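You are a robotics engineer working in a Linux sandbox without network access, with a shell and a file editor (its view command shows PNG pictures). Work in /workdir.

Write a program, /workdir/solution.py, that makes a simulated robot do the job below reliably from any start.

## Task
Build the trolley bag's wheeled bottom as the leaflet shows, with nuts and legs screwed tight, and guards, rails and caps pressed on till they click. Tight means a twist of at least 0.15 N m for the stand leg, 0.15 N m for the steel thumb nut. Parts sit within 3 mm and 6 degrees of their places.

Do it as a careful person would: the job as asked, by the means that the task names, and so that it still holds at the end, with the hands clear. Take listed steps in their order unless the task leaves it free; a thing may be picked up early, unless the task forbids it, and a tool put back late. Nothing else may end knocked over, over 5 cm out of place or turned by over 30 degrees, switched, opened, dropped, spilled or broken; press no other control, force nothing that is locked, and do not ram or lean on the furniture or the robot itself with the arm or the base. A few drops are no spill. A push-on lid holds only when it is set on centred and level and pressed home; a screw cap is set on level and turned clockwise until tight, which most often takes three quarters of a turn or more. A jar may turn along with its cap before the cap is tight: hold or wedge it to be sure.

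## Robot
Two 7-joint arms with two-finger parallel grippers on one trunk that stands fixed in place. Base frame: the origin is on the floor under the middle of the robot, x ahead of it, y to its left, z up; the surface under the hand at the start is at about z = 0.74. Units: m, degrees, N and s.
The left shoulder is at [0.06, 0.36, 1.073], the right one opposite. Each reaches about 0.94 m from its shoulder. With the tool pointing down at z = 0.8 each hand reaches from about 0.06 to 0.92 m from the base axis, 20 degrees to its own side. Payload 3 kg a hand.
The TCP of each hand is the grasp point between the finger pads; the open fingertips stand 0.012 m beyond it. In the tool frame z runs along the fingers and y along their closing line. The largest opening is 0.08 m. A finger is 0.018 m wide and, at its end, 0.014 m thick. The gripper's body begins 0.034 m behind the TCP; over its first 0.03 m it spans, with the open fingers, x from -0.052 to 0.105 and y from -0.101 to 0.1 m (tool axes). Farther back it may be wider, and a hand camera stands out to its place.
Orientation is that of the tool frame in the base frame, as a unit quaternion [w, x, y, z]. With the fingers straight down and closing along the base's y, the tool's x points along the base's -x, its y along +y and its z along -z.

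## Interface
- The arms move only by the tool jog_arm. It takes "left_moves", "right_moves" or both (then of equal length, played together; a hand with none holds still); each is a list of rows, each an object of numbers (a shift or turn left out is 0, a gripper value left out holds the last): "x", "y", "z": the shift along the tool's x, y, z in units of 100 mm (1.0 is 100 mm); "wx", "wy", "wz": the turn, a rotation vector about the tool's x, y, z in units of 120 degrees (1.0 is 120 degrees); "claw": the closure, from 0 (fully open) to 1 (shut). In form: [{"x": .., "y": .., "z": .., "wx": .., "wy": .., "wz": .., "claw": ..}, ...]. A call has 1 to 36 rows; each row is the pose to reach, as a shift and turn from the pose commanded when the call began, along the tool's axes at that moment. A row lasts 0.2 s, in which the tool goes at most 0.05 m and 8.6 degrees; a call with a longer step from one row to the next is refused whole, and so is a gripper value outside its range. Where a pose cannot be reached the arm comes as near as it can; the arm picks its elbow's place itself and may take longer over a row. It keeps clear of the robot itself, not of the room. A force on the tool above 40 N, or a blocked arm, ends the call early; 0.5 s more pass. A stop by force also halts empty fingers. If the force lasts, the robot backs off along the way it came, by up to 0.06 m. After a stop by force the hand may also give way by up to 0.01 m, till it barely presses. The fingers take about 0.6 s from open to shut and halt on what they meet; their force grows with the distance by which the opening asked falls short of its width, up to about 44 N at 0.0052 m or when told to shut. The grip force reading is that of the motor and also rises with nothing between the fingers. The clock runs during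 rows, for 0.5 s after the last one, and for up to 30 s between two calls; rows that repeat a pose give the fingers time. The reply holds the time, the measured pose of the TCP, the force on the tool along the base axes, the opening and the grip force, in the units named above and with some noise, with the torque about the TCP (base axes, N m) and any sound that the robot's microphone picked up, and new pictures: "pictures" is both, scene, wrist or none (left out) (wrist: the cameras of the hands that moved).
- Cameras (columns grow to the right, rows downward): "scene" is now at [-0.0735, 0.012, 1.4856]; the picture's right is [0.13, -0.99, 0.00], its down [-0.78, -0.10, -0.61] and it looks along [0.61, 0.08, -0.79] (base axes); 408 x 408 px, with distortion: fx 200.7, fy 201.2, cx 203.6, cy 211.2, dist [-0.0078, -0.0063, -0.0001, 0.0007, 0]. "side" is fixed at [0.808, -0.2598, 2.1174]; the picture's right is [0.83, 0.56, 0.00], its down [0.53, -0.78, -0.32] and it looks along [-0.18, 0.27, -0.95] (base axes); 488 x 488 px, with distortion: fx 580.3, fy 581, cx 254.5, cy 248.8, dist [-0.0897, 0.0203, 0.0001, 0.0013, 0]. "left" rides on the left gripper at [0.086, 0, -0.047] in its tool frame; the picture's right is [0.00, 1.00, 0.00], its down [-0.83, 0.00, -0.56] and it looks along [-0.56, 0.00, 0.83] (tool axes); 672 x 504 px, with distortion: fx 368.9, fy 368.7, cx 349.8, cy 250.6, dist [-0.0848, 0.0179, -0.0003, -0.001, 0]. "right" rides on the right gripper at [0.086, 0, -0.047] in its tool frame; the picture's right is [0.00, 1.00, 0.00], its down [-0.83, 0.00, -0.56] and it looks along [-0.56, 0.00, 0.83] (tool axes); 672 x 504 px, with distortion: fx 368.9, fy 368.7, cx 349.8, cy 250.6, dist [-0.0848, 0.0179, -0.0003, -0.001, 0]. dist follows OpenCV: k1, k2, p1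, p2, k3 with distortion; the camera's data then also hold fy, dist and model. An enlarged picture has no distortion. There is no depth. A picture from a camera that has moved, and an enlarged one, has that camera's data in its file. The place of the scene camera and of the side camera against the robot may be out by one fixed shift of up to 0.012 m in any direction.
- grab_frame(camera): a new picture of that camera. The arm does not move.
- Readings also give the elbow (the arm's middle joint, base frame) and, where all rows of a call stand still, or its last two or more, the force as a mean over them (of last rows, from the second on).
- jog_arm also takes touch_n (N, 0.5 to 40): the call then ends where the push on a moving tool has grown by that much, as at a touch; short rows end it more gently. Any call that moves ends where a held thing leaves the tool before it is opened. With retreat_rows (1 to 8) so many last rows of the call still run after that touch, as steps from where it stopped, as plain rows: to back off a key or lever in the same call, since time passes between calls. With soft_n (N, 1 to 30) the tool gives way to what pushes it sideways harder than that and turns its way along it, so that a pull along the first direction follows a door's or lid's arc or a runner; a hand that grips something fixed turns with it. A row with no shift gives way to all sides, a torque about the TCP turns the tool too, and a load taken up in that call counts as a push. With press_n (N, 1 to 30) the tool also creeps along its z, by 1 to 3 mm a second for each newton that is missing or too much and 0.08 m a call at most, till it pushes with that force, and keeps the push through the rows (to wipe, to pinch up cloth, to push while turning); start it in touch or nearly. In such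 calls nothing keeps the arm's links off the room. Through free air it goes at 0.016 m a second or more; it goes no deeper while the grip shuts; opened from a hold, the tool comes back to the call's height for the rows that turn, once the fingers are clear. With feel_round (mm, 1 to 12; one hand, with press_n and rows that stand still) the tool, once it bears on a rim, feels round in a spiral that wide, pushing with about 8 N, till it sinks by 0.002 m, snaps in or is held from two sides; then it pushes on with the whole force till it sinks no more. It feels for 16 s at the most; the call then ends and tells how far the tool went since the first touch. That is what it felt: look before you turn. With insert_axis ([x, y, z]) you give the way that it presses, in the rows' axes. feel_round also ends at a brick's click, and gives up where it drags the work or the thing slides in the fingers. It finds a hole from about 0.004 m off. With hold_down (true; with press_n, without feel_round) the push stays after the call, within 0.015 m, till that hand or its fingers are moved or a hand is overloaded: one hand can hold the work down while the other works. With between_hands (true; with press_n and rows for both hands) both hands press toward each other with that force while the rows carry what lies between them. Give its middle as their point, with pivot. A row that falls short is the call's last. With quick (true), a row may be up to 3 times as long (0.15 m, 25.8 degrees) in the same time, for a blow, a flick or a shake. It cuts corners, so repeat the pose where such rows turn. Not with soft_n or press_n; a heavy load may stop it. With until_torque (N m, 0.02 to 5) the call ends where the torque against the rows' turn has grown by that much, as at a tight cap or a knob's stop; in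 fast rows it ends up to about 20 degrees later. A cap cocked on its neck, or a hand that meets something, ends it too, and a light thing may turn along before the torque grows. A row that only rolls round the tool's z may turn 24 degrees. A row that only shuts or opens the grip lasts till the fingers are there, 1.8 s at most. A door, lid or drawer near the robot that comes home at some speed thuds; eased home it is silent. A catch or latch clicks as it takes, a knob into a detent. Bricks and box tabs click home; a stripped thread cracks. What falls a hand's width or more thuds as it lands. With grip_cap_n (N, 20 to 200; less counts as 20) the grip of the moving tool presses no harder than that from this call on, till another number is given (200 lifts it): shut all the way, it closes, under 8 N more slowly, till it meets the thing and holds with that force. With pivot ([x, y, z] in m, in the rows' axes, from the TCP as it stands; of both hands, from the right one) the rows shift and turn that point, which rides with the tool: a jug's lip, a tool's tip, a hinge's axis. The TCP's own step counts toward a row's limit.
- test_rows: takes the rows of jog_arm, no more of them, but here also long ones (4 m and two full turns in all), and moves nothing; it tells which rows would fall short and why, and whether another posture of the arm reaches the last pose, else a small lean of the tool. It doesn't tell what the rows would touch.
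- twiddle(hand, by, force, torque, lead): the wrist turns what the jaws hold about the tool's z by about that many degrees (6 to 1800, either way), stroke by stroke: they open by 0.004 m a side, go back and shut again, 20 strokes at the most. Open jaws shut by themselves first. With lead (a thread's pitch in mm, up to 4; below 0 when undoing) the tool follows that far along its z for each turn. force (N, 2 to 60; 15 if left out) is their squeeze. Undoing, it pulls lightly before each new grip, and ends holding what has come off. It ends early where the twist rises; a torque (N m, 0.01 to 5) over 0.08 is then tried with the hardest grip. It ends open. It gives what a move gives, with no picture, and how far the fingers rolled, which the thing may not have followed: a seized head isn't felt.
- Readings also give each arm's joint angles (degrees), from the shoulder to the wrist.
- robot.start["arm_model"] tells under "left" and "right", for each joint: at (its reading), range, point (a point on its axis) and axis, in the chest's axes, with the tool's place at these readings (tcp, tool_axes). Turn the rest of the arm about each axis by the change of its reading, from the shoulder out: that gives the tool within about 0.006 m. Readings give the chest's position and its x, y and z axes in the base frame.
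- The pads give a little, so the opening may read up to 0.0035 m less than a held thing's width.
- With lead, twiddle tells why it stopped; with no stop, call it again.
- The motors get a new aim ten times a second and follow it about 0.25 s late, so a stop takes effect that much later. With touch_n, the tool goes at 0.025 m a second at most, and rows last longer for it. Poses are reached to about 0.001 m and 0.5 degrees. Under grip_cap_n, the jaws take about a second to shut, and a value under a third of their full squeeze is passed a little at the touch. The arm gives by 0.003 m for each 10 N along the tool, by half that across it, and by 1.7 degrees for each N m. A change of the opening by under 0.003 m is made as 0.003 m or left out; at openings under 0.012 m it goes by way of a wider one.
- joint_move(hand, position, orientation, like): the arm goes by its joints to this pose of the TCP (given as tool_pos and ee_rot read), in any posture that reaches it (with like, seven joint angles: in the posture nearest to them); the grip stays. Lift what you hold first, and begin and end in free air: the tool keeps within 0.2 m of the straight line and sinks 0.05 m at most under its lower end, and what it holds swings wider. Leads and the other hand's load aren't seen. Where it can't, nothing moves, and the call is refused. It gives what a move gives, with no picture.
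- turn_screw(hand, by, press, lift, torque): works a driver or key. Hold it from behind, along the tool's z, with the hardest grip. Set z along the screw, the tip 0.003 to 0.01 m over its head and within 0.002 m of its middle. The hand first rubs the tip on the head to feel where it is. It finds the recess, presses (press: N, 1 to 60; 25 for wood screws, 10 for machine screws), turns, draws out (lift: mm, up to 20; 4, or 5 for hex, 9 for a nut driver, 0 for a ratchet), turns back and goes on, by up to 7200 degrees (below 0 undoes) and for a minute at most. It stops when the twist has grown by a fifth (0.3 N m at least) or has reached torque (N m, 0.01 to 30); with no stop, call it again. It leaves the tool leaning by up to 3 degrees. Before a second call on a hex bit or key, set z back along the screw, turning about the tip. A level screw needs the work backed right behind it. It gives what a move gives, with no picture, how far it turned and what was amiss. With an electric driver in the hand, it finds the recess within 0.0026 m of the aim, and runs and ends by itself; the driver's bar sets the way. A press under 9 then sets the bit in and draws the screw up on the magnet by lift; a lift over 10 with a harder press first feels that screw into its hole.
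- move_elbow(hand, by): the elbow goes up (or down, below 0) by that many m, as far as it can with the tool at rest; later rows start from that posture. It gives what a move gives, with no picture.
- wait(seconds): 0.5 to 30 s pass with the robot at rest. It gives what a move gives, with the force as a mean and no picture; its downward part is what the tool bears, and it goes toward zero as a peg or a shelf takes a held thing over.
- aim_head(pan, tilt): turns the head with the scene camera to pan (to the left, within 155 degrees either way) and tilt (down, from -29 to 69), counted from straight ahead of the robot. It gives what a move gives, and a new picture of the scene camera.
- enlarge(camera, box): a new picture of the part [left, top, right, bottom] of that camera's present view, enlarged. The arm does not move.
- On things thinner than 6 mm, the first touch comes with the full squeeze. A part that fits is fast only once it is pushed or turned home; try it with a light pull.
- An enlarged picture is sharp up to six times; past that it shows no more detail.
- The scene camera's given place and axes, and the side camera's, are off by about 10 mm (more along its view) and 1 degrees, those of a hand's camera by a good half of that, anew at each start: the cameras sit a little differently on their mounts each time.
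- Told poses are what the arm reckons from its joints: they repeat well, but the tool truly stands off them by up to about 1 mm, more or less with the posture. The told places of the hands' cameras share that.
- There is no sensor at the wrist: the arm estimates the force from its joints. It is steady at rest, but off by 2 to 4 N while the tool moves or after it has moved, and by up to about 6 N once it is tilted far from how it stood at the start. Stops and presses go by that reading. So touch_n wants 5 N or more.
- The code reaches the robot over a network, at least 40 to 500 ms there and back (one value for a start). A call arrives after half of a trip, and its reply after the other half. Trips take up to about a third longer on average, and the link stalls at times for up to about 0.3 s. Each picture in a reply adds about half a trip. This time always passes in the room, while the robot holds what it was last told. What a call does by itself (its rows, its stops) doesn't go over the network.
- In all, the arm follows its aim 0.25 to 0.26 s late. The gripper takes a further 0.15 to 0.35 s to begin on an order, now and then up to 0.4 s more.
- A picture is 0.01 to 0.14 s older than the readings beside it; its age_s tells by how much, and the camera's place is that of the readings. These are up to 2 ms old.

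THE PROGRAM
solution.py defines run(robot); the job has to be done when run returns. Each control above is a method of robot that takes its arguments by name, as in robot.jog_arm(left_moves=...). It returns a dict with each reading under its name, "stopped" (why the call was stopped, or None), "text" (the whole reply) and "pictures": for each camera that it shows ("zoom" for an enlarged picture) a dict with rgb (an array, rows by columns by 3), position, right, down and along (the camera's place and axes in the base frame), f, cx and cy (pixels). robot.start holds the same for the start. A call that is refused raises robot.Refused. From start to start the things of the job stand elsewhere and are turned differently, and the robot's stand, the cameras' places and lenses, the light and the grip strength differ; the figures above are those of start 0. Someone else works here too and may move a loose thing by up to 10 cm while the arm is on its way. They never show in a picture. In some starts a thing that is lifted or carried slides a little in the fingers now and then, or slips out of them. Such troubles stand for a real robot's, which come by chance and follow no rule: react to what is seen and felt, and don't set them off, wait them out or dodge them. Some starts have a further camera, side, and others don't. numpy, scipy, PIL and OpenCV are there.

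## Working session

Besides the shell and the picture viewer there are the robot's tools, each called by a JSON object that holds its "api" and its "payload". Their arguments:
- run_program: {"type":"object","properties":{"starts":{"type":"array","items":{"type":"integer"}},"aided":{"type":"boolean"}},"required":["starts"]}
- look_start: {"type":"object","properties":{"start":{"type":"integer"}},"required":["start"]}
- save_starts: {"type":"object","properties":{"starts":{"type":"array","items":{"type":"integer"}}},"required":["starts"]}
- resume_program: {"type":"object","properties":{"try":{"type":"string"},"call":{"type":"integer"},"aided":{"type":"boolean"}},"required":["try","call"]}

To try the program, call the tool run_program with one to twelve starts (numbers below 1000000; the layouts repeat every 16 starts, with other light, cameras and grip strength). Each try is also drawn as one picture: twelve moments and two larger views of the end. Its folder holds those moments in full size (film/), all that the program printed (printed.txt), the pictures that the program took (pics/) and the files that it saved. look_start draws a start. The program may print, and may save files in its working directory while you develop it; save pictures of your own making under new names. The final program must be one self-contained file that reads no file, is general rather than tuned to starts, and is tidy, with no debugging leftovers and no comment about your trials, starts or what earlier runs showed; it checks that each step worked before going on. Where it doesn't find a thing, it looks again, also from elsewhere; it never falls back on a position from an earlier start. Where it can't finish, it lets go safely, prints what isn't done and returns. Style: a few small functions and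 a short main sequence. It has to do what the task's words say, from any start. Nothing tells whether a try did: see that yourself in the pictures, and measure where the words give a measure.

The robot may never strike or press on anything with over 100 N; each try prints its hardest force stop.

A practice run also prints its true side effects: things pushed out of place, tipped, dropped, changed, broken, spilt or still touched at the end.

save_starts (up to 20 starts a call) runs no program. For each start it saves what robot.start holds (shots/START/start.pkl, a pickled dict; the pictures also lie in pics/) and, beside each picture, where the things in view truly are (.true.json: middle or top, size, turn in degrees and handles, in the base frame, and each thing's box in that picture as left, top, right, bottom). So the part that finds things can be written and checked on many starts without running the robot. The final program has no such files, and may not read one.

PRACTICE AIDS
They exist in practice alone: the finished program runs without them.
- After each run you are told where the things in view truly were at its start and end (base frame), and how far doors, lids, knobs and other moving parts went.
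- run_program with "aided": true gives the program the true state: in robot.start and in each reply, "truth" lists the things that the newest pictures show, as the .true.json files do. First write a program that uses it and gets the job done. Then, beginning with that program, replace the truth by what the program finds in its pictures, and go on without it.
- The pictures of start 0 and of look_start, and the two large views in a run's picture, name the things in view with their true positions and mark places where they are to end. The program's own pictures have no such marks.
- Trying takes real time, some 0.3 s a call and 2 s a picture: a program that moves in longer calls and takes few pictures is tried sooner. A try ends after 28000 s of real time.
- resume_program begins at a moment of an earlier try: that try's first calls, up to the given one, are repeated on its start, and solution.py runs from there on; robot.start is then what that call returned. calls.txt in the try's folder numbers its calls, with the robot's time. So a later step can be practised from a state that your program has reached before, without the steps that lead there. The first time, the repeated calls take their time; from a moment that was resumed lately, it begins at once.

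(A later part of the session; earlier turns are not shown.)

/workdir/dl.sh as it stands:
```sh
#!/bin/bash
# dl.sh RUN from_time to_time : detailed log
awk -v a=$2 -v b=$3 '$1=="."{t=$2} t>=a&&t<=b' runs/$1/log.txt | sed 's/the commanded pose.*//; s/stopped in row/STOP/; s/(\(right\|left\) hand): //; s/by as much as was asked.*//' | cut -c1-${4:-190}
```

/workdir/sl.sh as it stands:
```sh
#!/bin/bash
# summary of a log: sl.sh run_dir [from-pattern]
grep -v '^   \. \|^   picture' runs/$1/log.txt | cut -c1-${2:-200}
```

```bash
cd /workdir; ./sl.sh 022_start20 170 | head -60; cat runs/022_start20/printed.txt | head -20
```

```text
cal right [-0.005  -0.0057  0.0029  0.003   0.0101 -0.0174] [ 0.6273 -0.0814  0.7671] [0.91, 0.92, 0.92, 0.9]
cal left [ 0.0009 -0.0023 -0.0109  0.0081  0.0019 -0.0043] [ 0.6282 -0.0803  0.7684] [0.9, 0.9, 0.9, 0.82]
[('cradle', 0.73, 0), ('cradle', 0.69, 1), ('nut', 0.84, 1), ('nut', 0.81, 3), ('nut', 0.74, 18), ('nut', 0.63, 99), ('kick plate', 0.72, 1), ('rail', 0.95, 1), ('rail', 
STATE 0 72.2
measure cradle [714.6 306.4 771.9] 0.0 0.5 [0.77, 0.73] [1246, -32]
cost 0.3 direct 0.3 start 0.0 finish 0.2 0
plan left True [-0. -0.  0.] [ 0. -0.  0.] [ 37. 108.   0.] 0 0 0
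measure cradle [714.6 306.4 771.9] 0.0 0.5 [0.77, 0.73, 0.71] [2038, -409]
taken -0.3 [ 0.2  0.4 -0.  -0.2  0.1  0.1]
held cradle [-0.4 -0.  -0.8 -0.3  0.6  0. ] 0.6
base [ 0.3 -0.1  0.5  0.   0.   0.1] [  0.93 826.29]
lowered [ 0.4 -0.3  0.9]
base [ 0.2 -0.1  0.4  0.   0.  -0. ] [  0.93 858.97]
gap cradle [ 0.5 -0.7  0.2] [0.  0.4 0.2] [   0.67 1782.81]
STATE 1 135.5
measure cradle [714.4 218.5 771.8] 0.0 0.4 [0.77, 0.75] [1274, -205]
cost 5.1 direct 5.1 start 0.1 finish 0.1 0
plan left True [  0. -10.   0.] [  0. -10.   0.] [  37. -108.    0.] 0 0 0
measure cradle [714.4 218.7 772.1] 0.0 0.5 [0.76, 0.75, 0.69] [1940, -425]
taken -0.3 [-0.7  0.1 -0.4 -0.2 -0.1  0.1]
held cradle [ 2.6  0.1  0.2 -0.3 -0.7 -0.2] 0.26
lowered [ 0.9 -0.1 17.3]
TROUBLE the cradle has slipped in the fingers
base [-0.2 -5.5 -0.7 -0.   0.  -0.1] [   0.34 1413.38]
base [-3.3  6.7 -0.6  0.  -0.  -0.2] [   0.91 1525.22]
base [-0.2  0.1 -0.  -0.1  0.  -0. ] [  0.91 937.8 ]
gap cradle [ 0.2 -0.1  2.8] [-0.1 -0.2  0.1] [   0.06 1805.79]
base [ 0.3  0.2 -0.1  0.   0.   0.1] [  0.9  701.93]
gap cradle [ 0.7  0.4 15.6] [ 0.1 -0.8  0.3] [   0.14 2097.61]
stray cradle [61.6 -7.3 -5.7] 0.29
[('cradle', 0.71, 1), ('kick plate', 0.82, 1), ('rail', 0.86, 4), ('rail', 0.74, 2), ('handle', 0.85, 1), ('cap', 0.86, 1), ('cap', 0.83, 1), ('collar', 0.76, 15), ('coll
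measure cradle [714.6 217.9 772. ] 0.0 0.5 [0.78, 0.75] [1370, -169]
cost 23.1 direct 24.8 start 0.5 finish 0.9 6
plan left False [ -0. -30.   0.] [-71. -30.   0.] [-6.  0.  0.] 0 2.4 0
measure cradle [714.6 218.  771.9] 0.0 0.3 [0.79, 0.75, 0.53] [2011, -400]
taken -0.3 [ 0.2  0.2  0.4  0.3 -0.2  0.3]
held cradle [-0.5 -0.   0.6  0.1  0.2  0. ] 0.52
base [-0.1  0.2  0.2 -0.   0.1 -0. ] [   0.87 1260.18]
lowered [ 0.  -0.8 -2.5]
measure cradle [ 590.  -345.5  791.8] 0.0 0.5 [0.84, 0.78] [1567, -189]
cost 1.7 direct 1.7 start 0.7 finish 0.9 0
plan right True [-71.  -0.   0.] [ 4. -0.  0.] [  37. -108.    0.] 0 0 0
measure cradle [ 589.9 -345.5  791.9] 0.0 0.3 [0.84, 0.76, 0.73] [2345, -475]
taken -0.3 [-0.2 -0.4  0.2 -0.1 -0.3 -0. ]
held cradle [ 0.1 -0.   0.1  0.1  0.   0. ] 0.68
base [ 0.1 -0.   0.1 -0.  -0.   0. ] [  0.88 599.7 ]
lowered [ 0.3 -0.1 -0.2]
base [-0.1 -0.  -0.1 -0.1 -0.1 -0. ] [  0.88 753.58]
gap cradle [ 0.  -0.1  0.2] [0.1 0.4 0.3] [   0.73 1975.24]
STATE 2 348.0
TROUBLE no nut is to be seen
base [-0.1 -0.1 -0.5  0.  -0.   0. ] [   0.91 1494.33]
base [ 0.3  0.2  0.1 -0.   0.   0. ] [  0.93 874.49]
gap nut [0.1 0.1 4. ] [-0.  -0.1  0. ] [  0.2  409.01]
base [-0.3 -0.4  0.2  0.   0.1 -0. ] [  0.93 916.18]
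gap nut [ 0.1 -0.1  0.3] [0.1 0.1 0. ] [  0.18 399.4 ]
stray nut [-40.  -19.2   9.5] 0.24
[('kick plate', 0.83, 0), ('rail', 0.94, 1), ('rail', 0.86, 5), ('handle', 0.86, 1), ('cap', 0.87, 1), ('cap', 0.86, 1), ('collar', 0.76, 15), ('collar', 0.71, 1), ('leg'
TROUBLE no nut is to be seen
base [-0.1  0.1 -0.5  0.  -0.   0. ] [   0.91 1495.83]
Trying again: the cradle has slipped in the fingers.
Trying again: no nut is to be seen.
Trying again: no nut is to be seen.
Trying again: no nut is to be seen.
Trying again: no nut is to be seen.
Trying again: no nut is to be seen.
Trying again: no nut is to be seen.
Trying again: no nut is to be seen.
Trying again: no nut is to be seen.
Trying again: no nut is to be seen.
Trying again: no nut is to be seen.
Trying again: no nut is to be seen.
Trying again: no nut is to be seen.
Trying again: no nut is to be seen.
Trying again: no nut is to be seen.
Trying again: no nut is to be seen.
Trying again: no nut is to be seen.
Trying again: no nut is to be seen.
Trying again: no nut is to be seen.
Trying again: no nut is to be seen.
```

View /workdir/runs/022_start20/film.png

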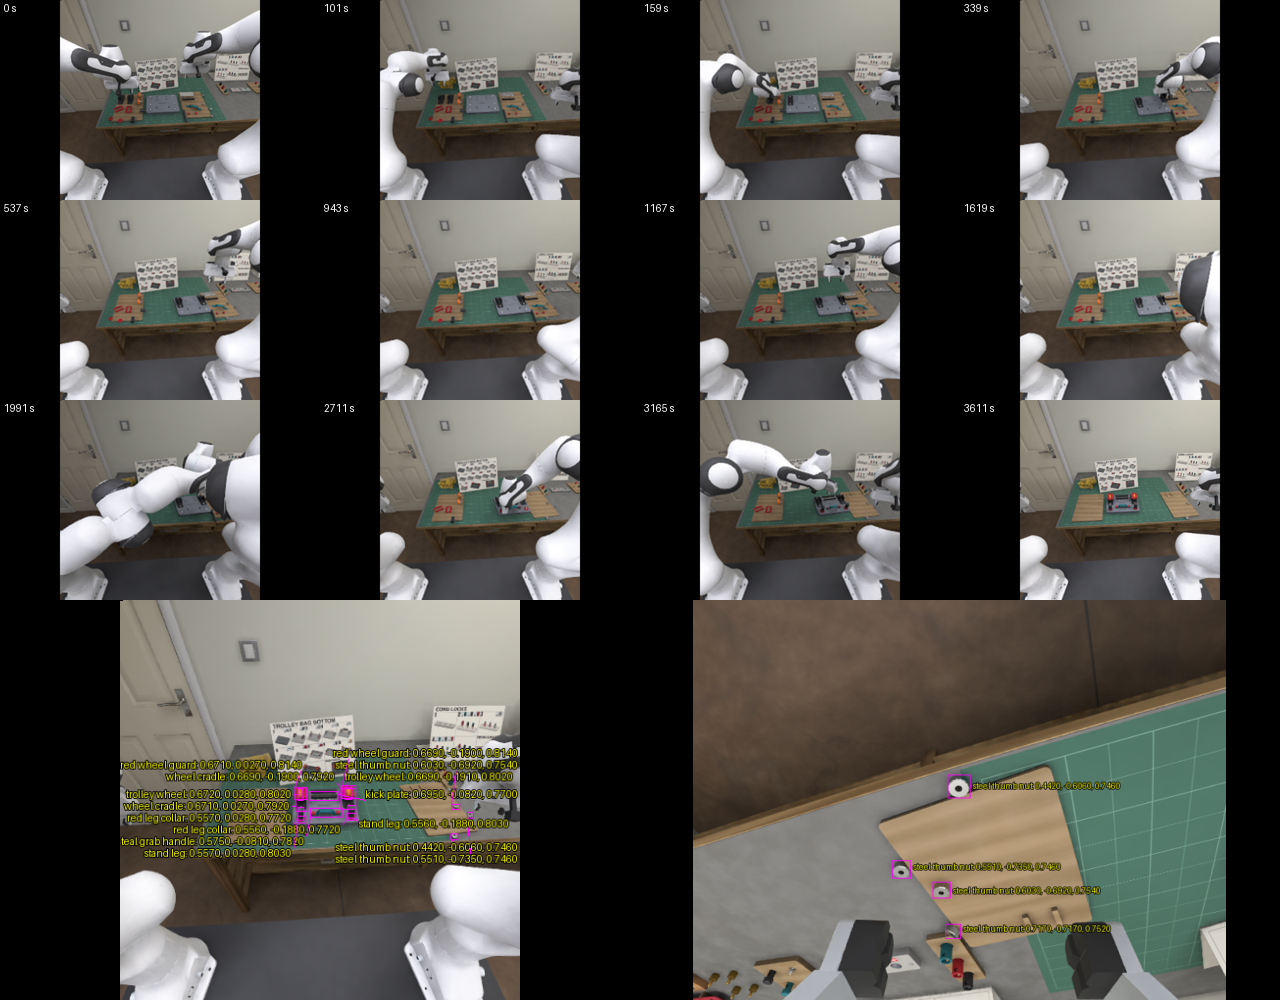

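```bash
cd /workdir; ./dl.sh 022_start20 150 230 220
```

```text
   . 151.4 l 4  [714.2 219.2 825.3] [ 0.1 -9.8  0.1] [1.5, 0.4, 0.3] 0.15 0.0797 J 15 37 -3
   picture 23 over cradle
measure cradle [714.4 218.7 772.1] 0.0 0.5 [0.76, 0.75, 0.69] [1940, -425]
   . 154.5 l 1  [714.2 219.4 825.2] [ 0.1 -9.8  0.1] [1.5, 0.4, 0.2] 0.16 0.0517 J 15 37 -3
   . 155.6 l 1  [713.9 218.5 800.1] [  0.1 -10.3   0.1] [0.7, 0.0, -1.1] 0.07 0.0517 J 15 40 -3
   . 157.9 l 7 {'touch_n': 9} [713.3 218.6 775.3] [ 0.1 -9.9 -0.2] [1.5, -1.2, -0.3] 0.12 0.0517 J 15 43 -2
   . 159.4 l 1  [713.3 218.3 775.5] [ 0.1 -9.9 -0.2] [1.7, -0.7, -1.2] 0.09 0.0447 J 15 43 -2
taken -0.3 [-0.7  0.1 -0.4 -0.2 -0.1  0.1]
   . 160.6 l 1  [714.3 218.7 795.3] [ 0.1 -9.9 -0.2] [3.3, 0.2, -0.9] 0.19 0.0444 J 15 40 -2
   . 164.4 l 13  [ 666.3 -189.7  848.6] [ -0.2 -10.   -1.1] [5.6, 8.6, 25.1] 0.07 0.0445 J 44 65 -2
   picture 24 hover cradle
held cradle [ 2.6  0.1  0.2 -0.3 -0.7 -0.2] 0.26
   . 166.5 l 1  [ 661.4 -190.   849.2] [-0.2 -9.8  0. ] [0.7, -0.1, -1.1] 0.05 0.0445 J 45 64 -2
   . 170.4 l 13  [713.7 218.1 808.8] [  0.2 -10.3  -0.1] [-0.5, 0.6, 3.5] 0.21 0.0445 J 14 39 -2
   . 171.6 l 1  [712.3 217.8 801.5] [  0.4 -10.4  -0.1] [-6.5, -1.9, 11.1] 0.31 0.0445 J 15 40 -2
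   . 172.7 l 1  [713.7 217.9 798.4] [ 0.  -9.8 -0.3] [-4.9, -1.9, 9.5] 0.16 0.0445 J 14 40 -2
   . 174.9 l 18 {'touch_n': 7} [714.2 218.2 792.8] [-0.1 -9.4 -0.3] [0.3, 0.7, 1.5] 0.08 0.0445 J 14 41 -2 STOP 6 the force on the tool changed 
lowered [ 0.9 -0.1 17.3]
   . 176.7 l 1  [714.3 217.9 792.1] [-0.1 -8.9 -0.2] [0.7, 0.2, -0.6] 0.08 0.0515 J 14 41 -2
   . 177.8 l 1  [713.7 218.4 826.4] [-0.1 -8.8 -0.2] [2.3, -1.1, -1.5] 0.1 0.0515 J 14 37 -2
TROUBLE the cradle has slipped in the fingers
   . 183.1 l 15  [361.  560.6 999.1] [19.8  0.   0. ] [2.3, -0.2, 0.2] -0.03 0.0515 J -13 -29 -21
   . 187.4 r 16  [654.1 -44.3 989.2] [56.1 25.3 -0. ] [1.8, 1.3, -1.2] -0.12 0.0801 J 25 45 11
   picture 25 base again
base [-0.2 -5.5 -0.7 -0.   0.  -0.1] [   0.34 1413.38]
   . 192.6 r 8  [ 492.1  -59.9 1203.8] [34.7  7.8  0. ] [1.3, -1.2, 1.5] 0.05 0.0801 J 20 -1 14
   picture 26 base again
   . 198.1 r 11  [ 646.  -350.2  991.1] [ 1.  25.   0.1] [1.5, 0.1, -0.1] 0.0 0.0801 J 2 26 -2
   picture 27 base again
base [-3.3  6.7 -0.6  0.  -0.  -0.2] [   0.91 1525.22]
   . 202.0 r 8  [ 655.4 -441.9  896.3] [26.2  5.1 -0. ] [-0.3, -0.7, 0.0] -0.01 0.0801 J -6 24 -1
   picture 28 seat
   . 206.4 r 11  [ 653.2 -460.2  895.8] [-43.6   4.9   0. ] [1.1, -0.9, 0.4] 0.0 0.0801 J 0 24 -10
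   picture 29 seat
base [-0.2  0.1 -0.  -0.1  0.  -0. ] [  0.91 937.8 ]
gap cradle [ 0.2 -0.1  2.8] [-0.1 -0.2  0.1] [   0.06 1805.79]
base [ 0.3  0.2 -0.1  0.   0.   0.1] [  0.9  701.93]
gap cradle [ 0.7  0.4 15.6] [ 0.1 -0.8  0.3] [   0.14 2097.61]
stray cradle [61.6 -7.3 -5.7] 0.29
   . 213.0 r 10  [ 720.2 -381.4 1030.7] [-1.9 25.2 -0.1] [1.3, -1.4, -0.1] -0.13 0.0801 J 0 43 -2
   picture 30 survey
   . 217.0 r 9  [ 653.6 -653.7 1034. ] [-26.5  13.2  -0. ] [0.5, 0.5, -0.3] -0.01 0.0801 J -18 32 -12
   picture 31 survey
   . 220.6 r 6  [ 512.6 -686.6 1030.2] [-35.7  24.8  -0.2] [1.8, 0.4, 1.0] 0.06 0.0801 J -22 20 -16
   picture 32 survey
   . 224.7 r 9  [ 499.7 -415.7 1032. ] [-7.  24.8  0.2] [0.4, 1.6, 0.0] 0.1 0.0801 J -5 0 -2
   picture 33 survey
```

```bash
cd /workdir; cat show.py; python3 show.py 022_start20 23 24 25 26
```

```text
from sol import *
import sys,glob
# show.py run n1 n2 ... [scale]
run=sys.argv[1]; ns=[int(a) for a in sys.argv[2:] if a.isdigit()]
sc=float(next((a for a in sys.argv[2:] if '.' in a),0.75)); ims=[]
for n in ns:
    v=reload(f'runs/{run}/p{n:03d}.pkl'); im=cv2.resize((255*(v.rgb[...,::-1]/255.)**(1/1.2)).astype(np.uint8),None,fx=sc,fy=sc,interpolation=cv2.INTER_AREA if sc<1 else cv2.INTER_CUBIC)
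    cv2.putText(im,f"{n} {v.p['tag']}",(4,14),0,.5,(0,255,255)); ims.append(im)
c=min(len(ims),max(1,int(1600//ims[0].shape[1])))
while len(ims)%c: ims.append(ims[0]*0)
cv2.imwrite('v/a.png',np.vstack([np.hstack(ims[k:k+c]) for k in range(0,len(ims),c)]))
```

View /workdir/v/a.png

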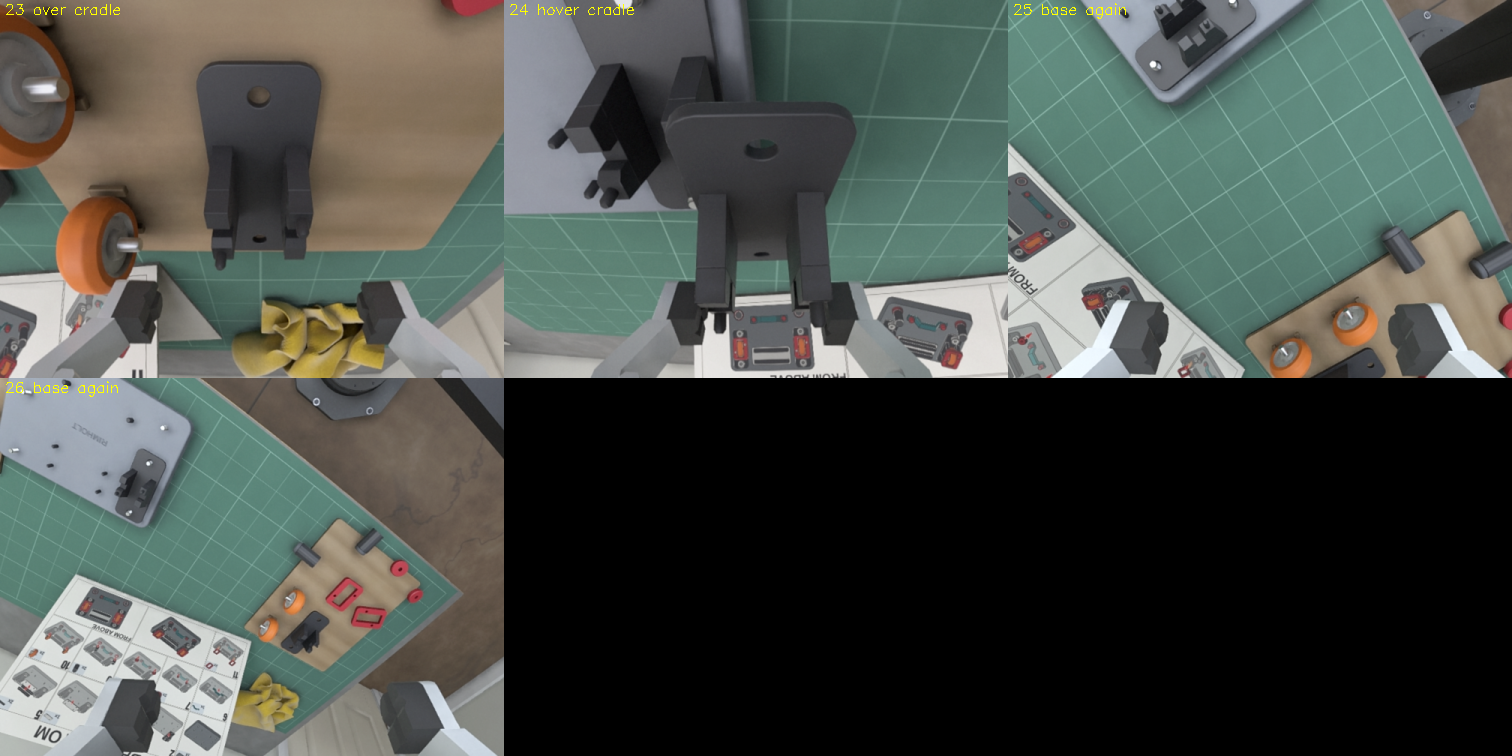

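```bash
cd /workdir; ./sl.sh 022_start18 150 | grep -n -B14 -A14 "nut has slipped"; grep -h "^held" runs/022_*/log.txt | awk '{gsub(/[\[\]]/," "); s=0; for(i=NF-6;i<NF-3;i++) s+=$i*$i; r=0; for(i=NF-3;i<NF;i++) r+=$i*$i; if (s>6 || r>9 || $NF<0.45) print}'
```

```text
122-gap nut [-0.2  0.   0.4] [0.2 0.3 0. ] [  0.61 426.77]
123-taken 0.2 [ 0.2  0.5  0.3 -0.1 -0.  -0.2]
124-base [ 0.3 -0.1 -0.   0.2  0.1 -0.1] [   0.8  1156.96]
125-base [-0.1  0.1 -0.   0.2  0.1 -0. ] [   0.85 1150.26]
126-tight nut 0 1 0 0.0 -14/48 -15/46 -26/44 -27/41 -15/38 3/38 13/41 8/43
127-base [-0.2 -0.2  0.3  0.   0.1  0. ] [  0.91 991.85]
128-gap nut [-0.2  0.   0.6] [0.1 0.3 0. ] [  0.63 427.84]
129-STATE 4 674.4
130-measure nut [ 377.9 -408.7  744.3] 0.0 6.7 [0.81, 0.72] [317]
131-cost 6.8 direct 6.8 start 1.8 finish 5.0 0
132-plan right True [59. -0.  0.] [30. -0.  0.] [  87. -108.    5.] 0 0 60
133-measure nut [ 377.3 -408.8  745. ] 0.0 2.1 [0.8, 0.68, 0.65] [432]
134-taken 0.0 [ 0.1  0.4  0.1  0.1 -0.1  0.2]
135-held nut [113.1   0.  -82.6   0.   -0.    0. ] 0.38
136:TROUBLE the nut has slipped in the fingers
137-base [-0.1 -0.2  0.   0.   0.   0.1] [   0.89 1400.4 ]
138-base [ 1.4  3.5 -1.2  0.1  0.  -0. ] [  0.73 902.23]
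139-gap nut [-0.   0.1  2.5] [-0. -0.  0.] [  0.16 405.13]
140-base [-0.2 -2.7  0.5 -0.1  0.1 -0. ] [  0.92 732.4 ]
141-gap nut [ 0.1 -0.   1.9] [-0.  -0.1 -0. ] [  0.19 412.29]
142-stray nut [-0.3 12.5 -8. ] 0.32
143-[('nut', 0.82, 3), ('kick plate', 0.82, 1), ('rail', 0.92, 1), ('rail', 0.87, 4), ('handle', 0.81, 0), ('cap', 0.84, 1), ('cap', 0.8, 0), ('collar', 0
144-measure nut [ 536.8 -412.6  744.3] 0.0 7.3 [0.8, 0.73] [331]
145-cost 6.1 direct 6.1 start 0.7 finish 5.4 0
146-plan right True [-74.  -0.   0.] [30. -0.  0.] [  87. -108.    5.] 0 0 60
147-measure nut [ 536.1 -412.6  745.1] 0.0 2.0 [0.8, 0.72, 0.7] [462]
148-taken 0.0 [-0.4 -0.3 -0.2 -0.3  0.1 -0.2]
149-held nut [-0.1  0.  -0.1  0.   0.4  0. ] 0.82
150-base [ 0.1 -0.4  0.1 -0.   0.   0. ] [  0.88 833.96]
held leg   0.7 -0.  -0.6  0.   3.1  0.   0.69
held wheel   0.2 -0.4  0.2 -0.4 -0.5 -0.   0.33
held nut  113.1   0.  -82.6   0.   -0.    0.   0.38
held handle   1.8 -0.1  6.5  0.3 -3.9 -0.2  0.65
held leg   0.4 -0.   0.  -0.   3.6  0.   0.82
held cradle   2.6  0.1  0.2 -0.3 -0.7 -0.2  0.26
held rail   0.  -0.1  4.3 -0.2  0.9 -0.1  0.75
held leg   2.5 -0.3 -1.5  0.6  2.2  0.   0.57
held rail  -0.5 -0.   3.   0.  -0.2  0.   0.64
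held nut  -1.5  0.4  0.9  2.   3.1 -0.2  0.86
held kick plate  -1.1 -0.1  0.5  0.1  0.   0.2  0.41
held rail   0.2 -0.3  6.2 -0.8  0.6 -0.3  0.65
held nut   0.7 -0.3 -0.9 -0.6 -3.2 -0.   0.81
held handle  -0.5 -0.1  3.6  0.  -0.  -0.1  0.74
held nut  -2.  -0.3  0.2 -1.2  5.3  0.   0.67
held nut   2.8 -0.2 -2.  -0.4 -4.  -0.   0.72
held guard  -0.7  0.   5.1  0.   0.2  0.2  0.87
```

```bash
cd /workdir; ./dl.sh 022_start18 685 760 220 | head -50
```

```text
   . 685.6 r 10  [ 370.9 -410.5  848.8] [21.2 -8.   0. ] [-0.9, -0.1, 0.9] -0.14 0.08 J 37 -14 -62
   picture 80 inspect nut
measure nut [ 377.9 -408.7  744.3] 0.0 6.7 [0.81, 0.72] [317]
cost 6.8 direct 6.8 start 1.8 finish 5.0 0
plan right True [59. -0.  0.] [30. -0.  0.] [  87. -108.    5.] 0 0 60
   . 688.7 r 8  [ 378.2 -409.2  802.6] [58.9 -0.1 -0.2] [-1.2, -0.2, 0.6] -0.06 0.08 J 111 -9 -132
   picture 81 over nut
measure nut [ 377.3 -408.8  745. ] 0.0 2.1 [0.8, 0.68, 0.65] [432]
   . 690.6 r 1  [ 377.7 -408.8  802.5] [58.8 -0.1 -0.2] [-1.2, -0.1, 0.6] -0.05 0.031 J 111 -9 -132
   . 691.4 r 1  [ 376.6 -408.4  778. ] [61.8  0.1  0.1] [-1.0, -0.1, 1.9] -0.17 0.031 J 122 -16 -146
   . 692.2 r 1  [ 377.6 -408.5  778.1] [61.8  0.1  0.2] [-0.9, 0.5, 1.3] -0.21 0.031 J 122 -16 -146
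   . 694.2 r 7 {'touch_n': 9} [ 377.7 -408.9  754. ] [62.3  0.1  0.1] [-1.3, 0.7, 1.0] -0.12 0.031 J 115 -26 -142
   . 695.5 r 1  [ 377.7 -408.9  753.7] [62.3  0.  -0.3] [-1.1, 0.2, 0.8] -0.15 0.0246 J 115 -26 -143
taken 0.0 [ 0.1  0.4  0.1  0.1 -0.1  0.2]
   . 696.3 r 1  [ 377.5 -409.1  773.9] [62.3 -0.  -0.2] [-1.5, 0.3, -1.1] -0.31 0.0246 J 110 -21 -137
   . 700.8 r 15  [ 360.5 -560.1  999.7] [-19.9  -0.1   0.1] [-1.3, 0.3, 0.2] -0.11 0.0 J 11 -38 -46 heard: thud STOP 15 the held thing left the tool; 
   . 704.8 r 15  [613.8 -82.9 818.3] [30.3  0.2  0.1] [-0.4, 0.4, 0.3] -0.11 0.0 J 48 36 -22
   picture 82 hover nut
held nut [113.1   0.  -82.6   0.   -0.    0. ] 0.38
   . 706.3 r 1  [614.4 -83.7 818.9] [30.2  0.1  0.1] [-0.1, -0.2, 0.8] -0.17 0.0319 J 48 36 -22
   . 707.1 r 1  [615.1 -84.2 854.5] [30.2 -0.1  0.2] [-0.2, 0.0, 0.9] -0.28 0.0319 J 50 32 -24
TROUBLE the nut has slipped in the fingers
   . 709.9 r 7  [561.7  54.1 990.2] [39.6 24.9 -0.3] [-0.3, -1.3, -0.7] -0.42 0.0319 J 53 42 -20
   . 711.5 r 1  [562.5  54.2 989.8] [39.5 25.1 -0.1] [-0.9, -0.4, 0.5] -0.37 0.08 J 53 42 -20
   picture 83 base again
base [-0.1 -0.2  0.   0.   0.   0.1] [   0.89 1400.4 ]
   . 714.5 r 8  [622.3 -68.9 883.7] [61.3  5.3  0.1] [0.5, -0.2, 0.0] -0.23 0.08 J 47 32 -21
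   picture 84 seat
   . 717.9 r 11  [630.7 -85.1 881.7] [-8.5  5.  -0.1] [-1.0, 0.3, 0.7] -0.3 0.08 J 52 34 -30
   picture 85 seat
base [ 1.4  3.5 -1.2  0.1  0.  -0. ] [  0.73 902.23]
gap nut [-0.   0.1  2.5] [-0. -0.  0.] [  0.16 405.13]
base [-0.2 -2.7  0.5 -0.1  0.1 -0. ] [  0.92 732.4 ]
gap nut [ 0.1 -0.   1.9] [-0.  -0.1 -0. ] [  0.19 412.29]
stray nut [-0.3 12.5 -8. ] 0.32
   . 722.3 r 9  [ 595.   -22.1 1034.3] [32.5 12.7  0.1] [-0.4, -1.0, 0.2] -0.12 0.08 J 54 27 -27
   picture 86 survey
   . 725.2 r 8  [ 642.6 -285.3 1030.9] [ 7.1 24.9  0.2] [-0.2, -0.1, -1.1] -0.17 0.08 J 36 29 -36
   picture 87 survey
   . 728.0 r 7  [ 452.5 -284.5 1031.6] [11.3 25.3 -0.2] [-1.3, 0.3, -0.7] -0.39 0.08 J 46 -9 -34
   picture 88 survey
   . 731.4 r 9  [ 420.6  -11.2 1031.3] [44.1 24.8 -0.2] [-0.2, 0.5, -1.5] -0.34 0.08 J 65 10 -22
   picture 89 survey
   . 746.2 r 14  [ 359.3 -561.3 1000.8] [-20.1   0.4  -0.2] [-0.5, 0.5, -0.1] -0.27 0.08 J 15 -40 -49
   . 750.6 l 15  [ 651.1   64.7 1031.7] [ 1.3 25.1 -0.1] [-0.9, -2.8, -0.3] 0.04 0.0319 J 14 40 14
   . 752.0 l 1  [ 651.1   64.8 1031.8] [ 1.2 25.1 -0.2] [-1.0, -2.6, 0.1] 0.05 0.08 J 14 40 14
   picture 90 survey
   . 756.0 l 9  [ 643.   339.6 1031.7] [-1.6 25.1  0.4] [-1.4, -1.3, 0.4] 0.16 0.08 J -4 24 7
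   picture 91 survey
   . 758.7 l 7  [ 452.8  340.7 1030.7] [-3.6 24.8 -0.3] [-0.4, -0.7, 1.9] 0.02 0.08 J -4 -9 7
```

```bash
cd /workdir; grep -n "TROUBLE\|joint_move" runs/022_start25/log.txt | head -20 | cut -c1-200; n=$(grep -n "refuses" runs/022_start25/log.txt | head -1 | cut -d: -f1); sed -n "$((n-70)),$((n+3))p" runs/022_start25/log.txt | sed 's/the commanded pose.*//; s/stopped in row/STOP/' | cut -c1-210
```

```text
297:TROUBLE the right arm was stopped on its way
1006:TROUBLE there is no way to bring the kick plate to its place
1045:TROUBLE there is no way to bring the kick plate to its place
1113:   . 1887.2 r 0 {'joint_move': 1} [ 360.2 -559.  1000.5] [-19.8   0.1   0.3] [1.6, 1.5, -1.9] -0.08 0.0651 J -39 -28 6
1238:   . 2084.3 l 0 {'joint_move': 1} [ 360.   560.4 1000.9] [20.2  0.4  0.3] [-0.1, -0.3, -0.1] 0.3 0.022 J -40 -28 6
1273:   . 2140.2 l 0 {'joint_move': 1} [358.4 560.6 997.8] [20.1  0.4 -0.7] [-0.8, -1.2, 0.0] 0.09 0.0264 J -39 -28 5
1399:TROUBLE the collar is not where it was seen
1468:TROUBLE the fingers do not get down to the part
1526:TROUBLE the collar is not where it was seen
1585:TROUBLE the right arm refuses a move (it found no way there; nothing moved)
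1586:TROUBLE the right arm refuses a move (it found no way there; nothing moved)
1587:TROUBLE the right arm refuses a move (it found no way there; nothing moved)
1590:TROUBLE the right arm refuses a move (it found no way there; nothing moved)
1591:TROUBLE the right arm refuses a move (it found no way there; nothing moved)
1592:TROUBLE the right arm refuses a move (it found no way there; nothing moved)
1593:TROUBLE the right arm refuses a move (it found no way there; nothing moved)
1594:TROUBLE the right arm refuses a move (it found no way there; nothing moved)
1595:TROUBLE the right arm refuses a move (it found no way there; nothing moved)
1598:TROUBLE the right arm refuses a move (it found no way there; nothing moved)
1599:TROUBLE the right arm refuses a move (it found no way there; nothing moved)
cost 7.8 direct 7.8 start 1.7 finish 0.2 0
plan right True [25. -6. -9.] [44. 10.  0.] [ -76. -108.    0.] 0 1.2 0
   . 2560.0 l 6  [ 359.3  560.8 1000.3] [20.   0.3 -0.2] [-0.7, -2.3, 1.0] 0.09 0.0794 J -109 -76 66
   . 2566.3 r 21  [327.6  -5.4 925.4] [35.9  2.   0.2] [2.3, 0.7, -1.6] -0.04 0.0799 J 94 -4 -41 right hand out of reach, approached as far as the arm can: row 15 (row 15: the arm would meet the other arm; shor
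   . 2568.6 r 9  [326.4  18.1 922.4] [38.2  2.1 -0. ] [2.9, 0.9, -0.6] -0.23 0.0799 J 145 -15 -92 right hand out of reach, approached as far as the arm can: row 1 (row 1: the arm would meet the other arm; short
   picture 263 inspect collar
   . 2573.2 r 14  [ 360.7 -560.7 1000.5] [-19.7   0.3  -0.1] [2.7, 0.4, -0.1] -0.19 0.0799 J 35 -64 -64
   . 2577.3 r 21  [326.4 -17.9 884.3] [ 7.1 -3.5 -5.9] [2.1, -0.2, 0.1] -0.12 0.0799 J 120 4 -66 right hand out of reach, approached as far as the arm can: row 14 (row 14: the arm would meet the other arm; shor
   . 2578.5 r 10  [327.1 -18.1 884.5] [ 7.1 -3.6 -5.6] [2.1, -1.0, -0.2] -0.16 0.0799 J 120 4 -66 right hand out of reach, approached as far as the arm can: row 1 (row 1: the arm would meet the other arm; short
   picture 264 over collar
measure collar [306.6 335.1 748. ] 161.2 161.2 [0.83, 0.0] [112, 116]
TROUBLE the collar is not where it was seen
   . 2584.2 r 12  [353.6  -2.  898.7] [11.8  0.2 -4.6] [2.9, 1.4, -1.9] -0.18 0.0799 J -2 6 53 right hand out of reach, approached as far as the arm can: row 3 (row 3: the arm would meet the other arm; short by
   picture 265 base again
base [-0.2 -0.1  0.  -0.1 -0.   0. ] [  0.88 809.18]
   . 2589.0 r 11  [414.2 -31.3 877.8] [77.7  0.4  0. ] [2.7, 0.6, -1.3] -0.17 0.0799 J -17 17 58
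   picture 266 seat
   . 2593.4 r 11  [419.3 -37.2 877.3] [ 7.3 -0.   0.2] [1.8, 1.1, -1.0] -0.21 0.0799 J -4 12 45
   picture 267 seat
base [-0.1  5.8 -0.3  0.   0.  -0. ] [  0.74 880.31]
gap collar [ 0.   0.1 19.8] [-0.  -0.1  0. ] [  0.11 651.  ]
base [ 0.3  4.3 -0.1  0.   0.   0. ] [  0.66 653.19]
gap collar [-0.   0.   0.3] [ 0. -0. -0.] [  0.07 450.33]
stray collar [ 60.9 -19.8   4.9] 0.32
   . 2600.6 r 8  [ 621.1   -9.8 1034.3] [32.  13.   0.3] [3.5, -2.0, -1.8] -0.19 0.0799 J 2 37 42
   picture 268 survey
   . 2604.7 r 8  [ 668.2 -275.3 1032.4] [ 7.8 24.9 -0.1] [2.4, 2.2, 0.4] 0.09 0.0799 J -18 35 35
   picture 269 survey
   . 2608.6 r 7  [ 477.1 -271.8 1030.2] [11.7 24.7 -0.1] [3.6, 0.6, 0.4] -0.03 0.0799 J -27 -4 39
   picture 270 survey
   . 2613.0 r 9  [ 446.8   -0.9 1030.8] [42.8 25.4  0. ] [3.6, -0.6, 1.0] -0.15 0.0799 J -4 22 54
   picture 271 survey
   . 2618.5 r 14  [ 578.6 -491.9 1029.6] [-14.1  24.7   0.2] [1.6, 0.9, -0.6] -0.06 0.0799 J -40 17 28
   picture 272 survey
   . 2625.8 r 7  [ 360.  -559.3 1000.9] [-20.   -0.2   0.2] [3.1, 0.5, -0.8] -0.16 0.0799 J -48 -29 15
   . 2629.6 l 14  [ 675.6  142.7 1030.7] [-19.4  25.    0.2] [-0.2, -0.9, -0.1] 0.18 0.0794 J -124 -70 93
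   picture 273 survey
   . 2635.1 l 13  [360.9 559.5 998.7] [19.9 -0.1 -0.1] [-1.2, -2.2, 0.1] 0.13 0.0794 J -108 -76 66
   . 2639.3 l 10  [ 668.1  445.8 1031.4] [ 8.  24.8 -0. ] [0.6, -1.9, 1.2] -0.05 0.0794 J -140 -68 92
   picture 274 survey
   . 2643.2 l 9  [ 359.6  560.3 1000.8] [20.   0.1  0. ] [0.6, -2.2, -0.7] 0.09 0.0794 J -108 -75 66
   . 2645.9 l 7  [ 477.6  446.8 1030.6] [11.7 25.3  0.3] [-0.5, -1.4, 1.1] 0.1 0.0794 J -111 -70 76
   picture 275 survey
   . 2649.3 l 6  [359.2 560.1 998.9] [20.  -0.3 -0.5] [-0.5, -1.6, 0.3] 0.19 0.0794 J -108 -75 66
   . 2652.8 l 11  [ 455.3  168.8 1029.2] [-25.6  25.4   0.3] [-0.4, -0.7, 0.8] 0.09 0.0794 J -78 -76 75
   picture 276 survey
   . 2658.3 l 14  [ 573.3  660.3 1030.2] [30.5 25.  -0.1] [0.8, -2.7, 0.8] 0.11 0.0794 J -159 -68 90
   picture 277 survey
[('collar', 0.74, 17), ('leg', 0.87, 94), ('leg', 0.81, 91), ('wheel', 0.71, 2), ('wheel', 0.7, 2), ('guard', 0.9, 0), ('guard', 0.89, 0)]
   . 2668.1 l 7  [360.3 560.9 999.1] [19.7 -0.5  0. ] [-1.6, -1.4, 1.2] 0.14 0.0794 J -109 -78 67
   . 2670.9 l 8  [347.6 331.6 872.8] [-5.5 22.5 -0.2] [0.2, -1.9, -0.3] 0.02 0.0794 J -73 -82 88
   picture 278 inspect collar
   . 2675.9 l 9  [ 359.5  560.5 1000.1] [19.9 -0.1 -0.4] [-0.6, -2.0, -0.4] 0.18 0.0794 J -108 -76 66
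   . 2678.7 l 9  [325.4 425.5 913.4] [22.7 -4.8 -0. ] [-0.3, -1.1, -1.4] -0.06 0.0794 J -70 -99 81 left hand out of reach, approached as far as the arm can: row 6 (row 6: joint 2, 4 at its end (1 is at the shou
   picture 279 inspect collar
measure collar [306.4 336.2 750.3] 18.5 18.5 [0.82, 0.81] [593, 386]
cost 7.4 direct 7.4 start 1.4 finish 0.6 0
plan right True [146.   6.  -9.] [ 14. -10.   0.] [ -76. -108.    0.] 0 1.2 0
   . 2682.4 l 5  [ 360.6  560.2 1000.4] [20.   0.3  0.1] [0.0, -1.7, 1.3] 0.17 0.0794 J -107 -74 66
   . 2688.8 r 21  [324.3  18.3 924.7] [38.5  2.3  0.4] [3.3, 0.2, -0.2] -0.06 0.0799 J 144 -13 -90 right hand out of reach, approached as far as the arm can: row 15 (row 15: the arm would meet the other arm; sh
   . 2690.0 r 9  [323.8  18.6 924.7] [38.5  2.2  0.4] [3.0, 0.3, -0.1] -0.02 0.0799 J 144 -12 -90 right hand out of reach, approached as far as the arm can: row 1 (row 1: the arm would meet the other arm; short
   picture 280 inspect collar
   . 2694.7 r 14  [ 359.7 -560.2 1000.8] [-20.1  -0.1   0. ] [3.3, 0.9, -1.2] -0.15 0.0799 J 33 -62 -63
   . 2699.1 r 21  [321.1 -13.8 882.6] [82.2  3.8 -5.4] [2.4, -0.1, -0.1] -0.02 0.0799 J 147 -23 -96 right hand out of reach, approached as far as the arm can: row 16 (row 16: the arm would meet the other arm; s
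   . 2700.4 r 10  [321.  -13.1 882.5] [82.1  3.7 -5.5] [2.8, -0.9, -0.6] -0.02 0.0799 J 148 -23 -97 right hand out of reach, approached as far as the arm can: row 1 (row 1: the arm would meet the other arm; sho
   picture 281 over collar
measure collar [306.6 337.  747.1] 161.2 161.2 [0.81, 0.72] [135, 152]
cost 77.8 direct inf start 14.8 finish 0.6 262
plan right False [  6. -19.  -0.] [14. -0. -0.] [-6.  0.  9.] 180 7 0
   . 2704.3 r 16  [321.  -13.2 882.2] [82.1  3.7 -5.5] [2.9, -0.6, -0.3] -0.03 0.0799 J 148 -23 -97 right hand out of reach, approached as far as the arm can: row 1 (row 1: the arm would meet the other arm; sho
TROUBLE the right arm refuses a move (it found no way there; nothing moved)
TROUBLE the right arm refuses a move (it found no way there; nothing moved)
TROUBLE the right arm refuses a move (it found no way there; nothing moved)
GIVING UP
```

```bash
cd /workdir; grep -c "joint_move" runs/022_*/log.txt; grep -h -B1 "joint_move" runs/022_*/log.txt | cut -c1-170 | head -60
```

```text
runs/022_start17/log.txt:0
runs/022_start18/log.txt:2
runs/022_start19/log.txt:0
runs/022_start20/log.txt:3
runs/022_start21/log.txt:3
runs/022_start22/log.txt:1
runs/022_start23/log.txt:2
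runs/022_start25/log.txt:3
runs/022_start26/log.txt:0
runs/022_start27/log.txt:0
runs/022_start30/log.txt:3
runs/022_start31/log.txt:0
   . 1720.5 l 17  [ 359.5  559.9 1000.3] [20.4  0.3 -0.3] [-2.5, -2.8, 0.1] 0.09 0.0264 J -152 54 120
   . 1725.3 l 0 {'joint_move': 1} [ 359.2  559.6 1000.7] [20.4  0.3 -0.5] [-2.4, -2.0, -0.1] 0.17 0.0264 J -40 -28 6
--
   . 2196.0 l 15  [425.2 141.1 945.3] [  4.7 -41.7  -0.4] [-4.0, -2.7, -0.6] 0.27 0.0338 J -65 86 98 left hand out of reach, approached as far as the arm can: row 5 (row 
   . 2200.8 l 0 {'joint_move': 1} [424.9 141.4 944.9] [  4.7 -41.6  -0.7] [-3.2, -1.8, 0.8] 0.12 0.0338 J -33 -33 79
--
   . 2281.1 r 16  [ 360.1 -560.3 1000.5] [-20.4   0.1   0.3] [0.2, -0.5, 2.0] -0.06 0.026 J -155 50 122
   . 2286.6 r 0 {'joint_move': 1} [ 360.8 -560.1 1000.2] [-20.4  -0.1   0.6] [0.3, -0.7, 1.6] 0.02 0.026 J -39 -28 6
--
   . 2525.1 r 11  [ 361.8 -560.5 1000. ] [-20.    0.1   0.1] [0.5, 0.6, 0.4] 0.0 0.0799 J -147 60 116
   . 2530.8 r 0 {'joint_move': 1} [ 361.7 -560.2  999.6] [-20.1   0.2   0.3] [-0.2, 0.9, 0.0] 0.03 0.0799 J -40 -28 6
--
   . 2976.2 l 19  [ 359.2  560.6 1000.2] [20.2 -0.1 -0.6] [2.9, 0.2, 1.7] -0.06 0.0797 J -144 66 115
   . 2980.8 l 0 {'joint_move': 1} [ 359.6  559.8 1000. ] [19.9 -0.2 -0.6] [1.5, 1.2, -0.1] 0.04 0.0797 J -39 -28 5
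--
   . 1885.7 l 18  [ 361.3  559.8 1000.8] [19.9  0.1  0.1] [0.7, 0.9, -0.1] -0.01 0.08 J -151 55 119
   . 1891.4 l 0 {'joint_move': 1} [ 360.9  559.5 1001. ] [19.9  0.3  0.2] [-0.6, 1.4, -0.6] -0.02 0.08 J -40 -28 7
--
   . 2057.5 l 5  [ 360.6  560.6 1000.5] [19.8 -0.2 -0.4] [-0.1, 0.2, -0.6] 0.07 0.0796 J -153 53 120
   . 2062.7 l 0 {'joint_move': 1} [ 360.2  560.4 1000.5] [19.6 -0.4 -0.6] [-0.9, -0.2, -0.1] -0.04 0.0796 J -39 -28 5
--
   . 2201.3 r 13  [417.9 -90.8 861.6] [ 34.9 -14.7   1.3] [-0.7, -0.4, 3.4] -0.18 0.0334 J -96 -31 119 right hand out of reach, approached as far as the arm can: row 1 (r
   . 2204.9 r 0 {'joint_move': 1} [418.1 -91.3 861.4] [ 35.1 -15.    1.3] [-0.8, 1.0, 4.6] -0.13 0.0334 J -7 8 37
--
   . 2618.2 l 14  [359.5 559.8 999.8] [19.9 -0.3 -0.2] [-0.2, -0.1, -0.5] 0.02 0.08 J -152 54 120
   . 2623.1 l 0 {'joint_move': 1} [ 359.6  559.5 1000.1] [19.9 -0.2 -0.2] [-0.7, 0.9, -1.0] -0.15 0.08 J -40 -28 6
--
   . 1881.1 l 13  [ 360.3  560.1 1000. ] [20.1 -0.5  0. ] [0.1, 0.0, -0.5] 0.14 0.08 J -136 84 113
   . 1886.5 l 0 {'joint_move': 1} [360.3 559.8 999.9] [20.2 -0.5 -0.2] [-0.6, 2.4, -0.9] -0.12 0.08 J -40 -28 6
--
   . 2280.5 l 14  [ 359.6  560.3 1000. ] [20.  -0.2 -0.2] [-0.4, -0.6, 0.0] 0.01 0.08 J -142 71 114
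   . 2285.4 l 0 {'joint_move': 1} [ 359.6  560.1 1000.3] [19.8 -0.4 -0.2] [-0.7, 0.9, -0.6] -0.2 0.08 J -39 -28 6
--
   . 1881.2 r 18  [ 360.2 -559.4 1000.7] [-19.8   0.1   0.3] [0.1, 2.2, -1.3] -0.2 0.0651 J 111 34 -144
   . 1887.2 r 0 {'joint_move': 1} [ 360.2 -559.  1000.5] [-19.8   0.1   0.3] [1.6, 1.5, -1.9] -0.08 0.0651 J -39 -28 6
--
   . 2079.1 l 17  [ 360.   560.  1001.2] [20.1  0.3  0.2] [-0.2, -1.0, 0.2] 0.2 0.022 J -152 54 120
   . 2084.3 l 0 {'joint_move': 1} [ 360.   560.4 1000.9] [20.2  0.4  0.3] [-0.1, -0.3, -0.1] 0.3 0.022 J -40 -28 6
--
   . 2135.1 l 17  [358.6 560.8 997.8] [20.1  0.3 -0.5] [-0.9, -1.8, -0.4] 0.12 0.0264 J -153 54 120
   . 2140.2 l 0 {'joint_move': 1} [358.4 560.6 997.8] [20.1  0.4 -0.7] [-0.8, -1.2, 0.0] 0.09 0.0264 J -39 -28 5
--
   . 1614.0 l 13  [358.9 561.4 999.6] [19.8  0.   0. ] [-1.3, 0.5, -0.2] 0.05 0.0797 J -151 56 119
   . 1618.8 l 0 {'joint_move': 1} [359.2 561.4 999.6] [19.9  0.1  0. ] [-2.3, 0.6, 1.3] 0.06 0.0797 J -39 -28 5
--
   . 1665.2 r 12  [ 360.3 -561.   999.3] [-19.9   0.2   0.5] [1.4, 1.8, 1.0] 0.01 0.0795 J -143 69 114
   . 1672.1 r 0 {'joint_move': 1} [ 360.6 -560.7  999.6] [-19.8   0.4   0.4] [1.5, 0.6, -0.5] -0.16 0.0795 J -39 -28 6
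--
   . 1911.6 r 12  [ 361.  -560.9  999.4] [-19.7  -0.1   0.4] [0.6, 2.1, 0.7] -0.26 0.08 J -151 55 119
   . 1916.3 r 0 {'joint_move': 1} [ 361.3 -560.5  999.9] [-19.7  -0.1   0.1] [2.1, 1.6, 1.1] -0.31 0.08 J -39 -28 5
```

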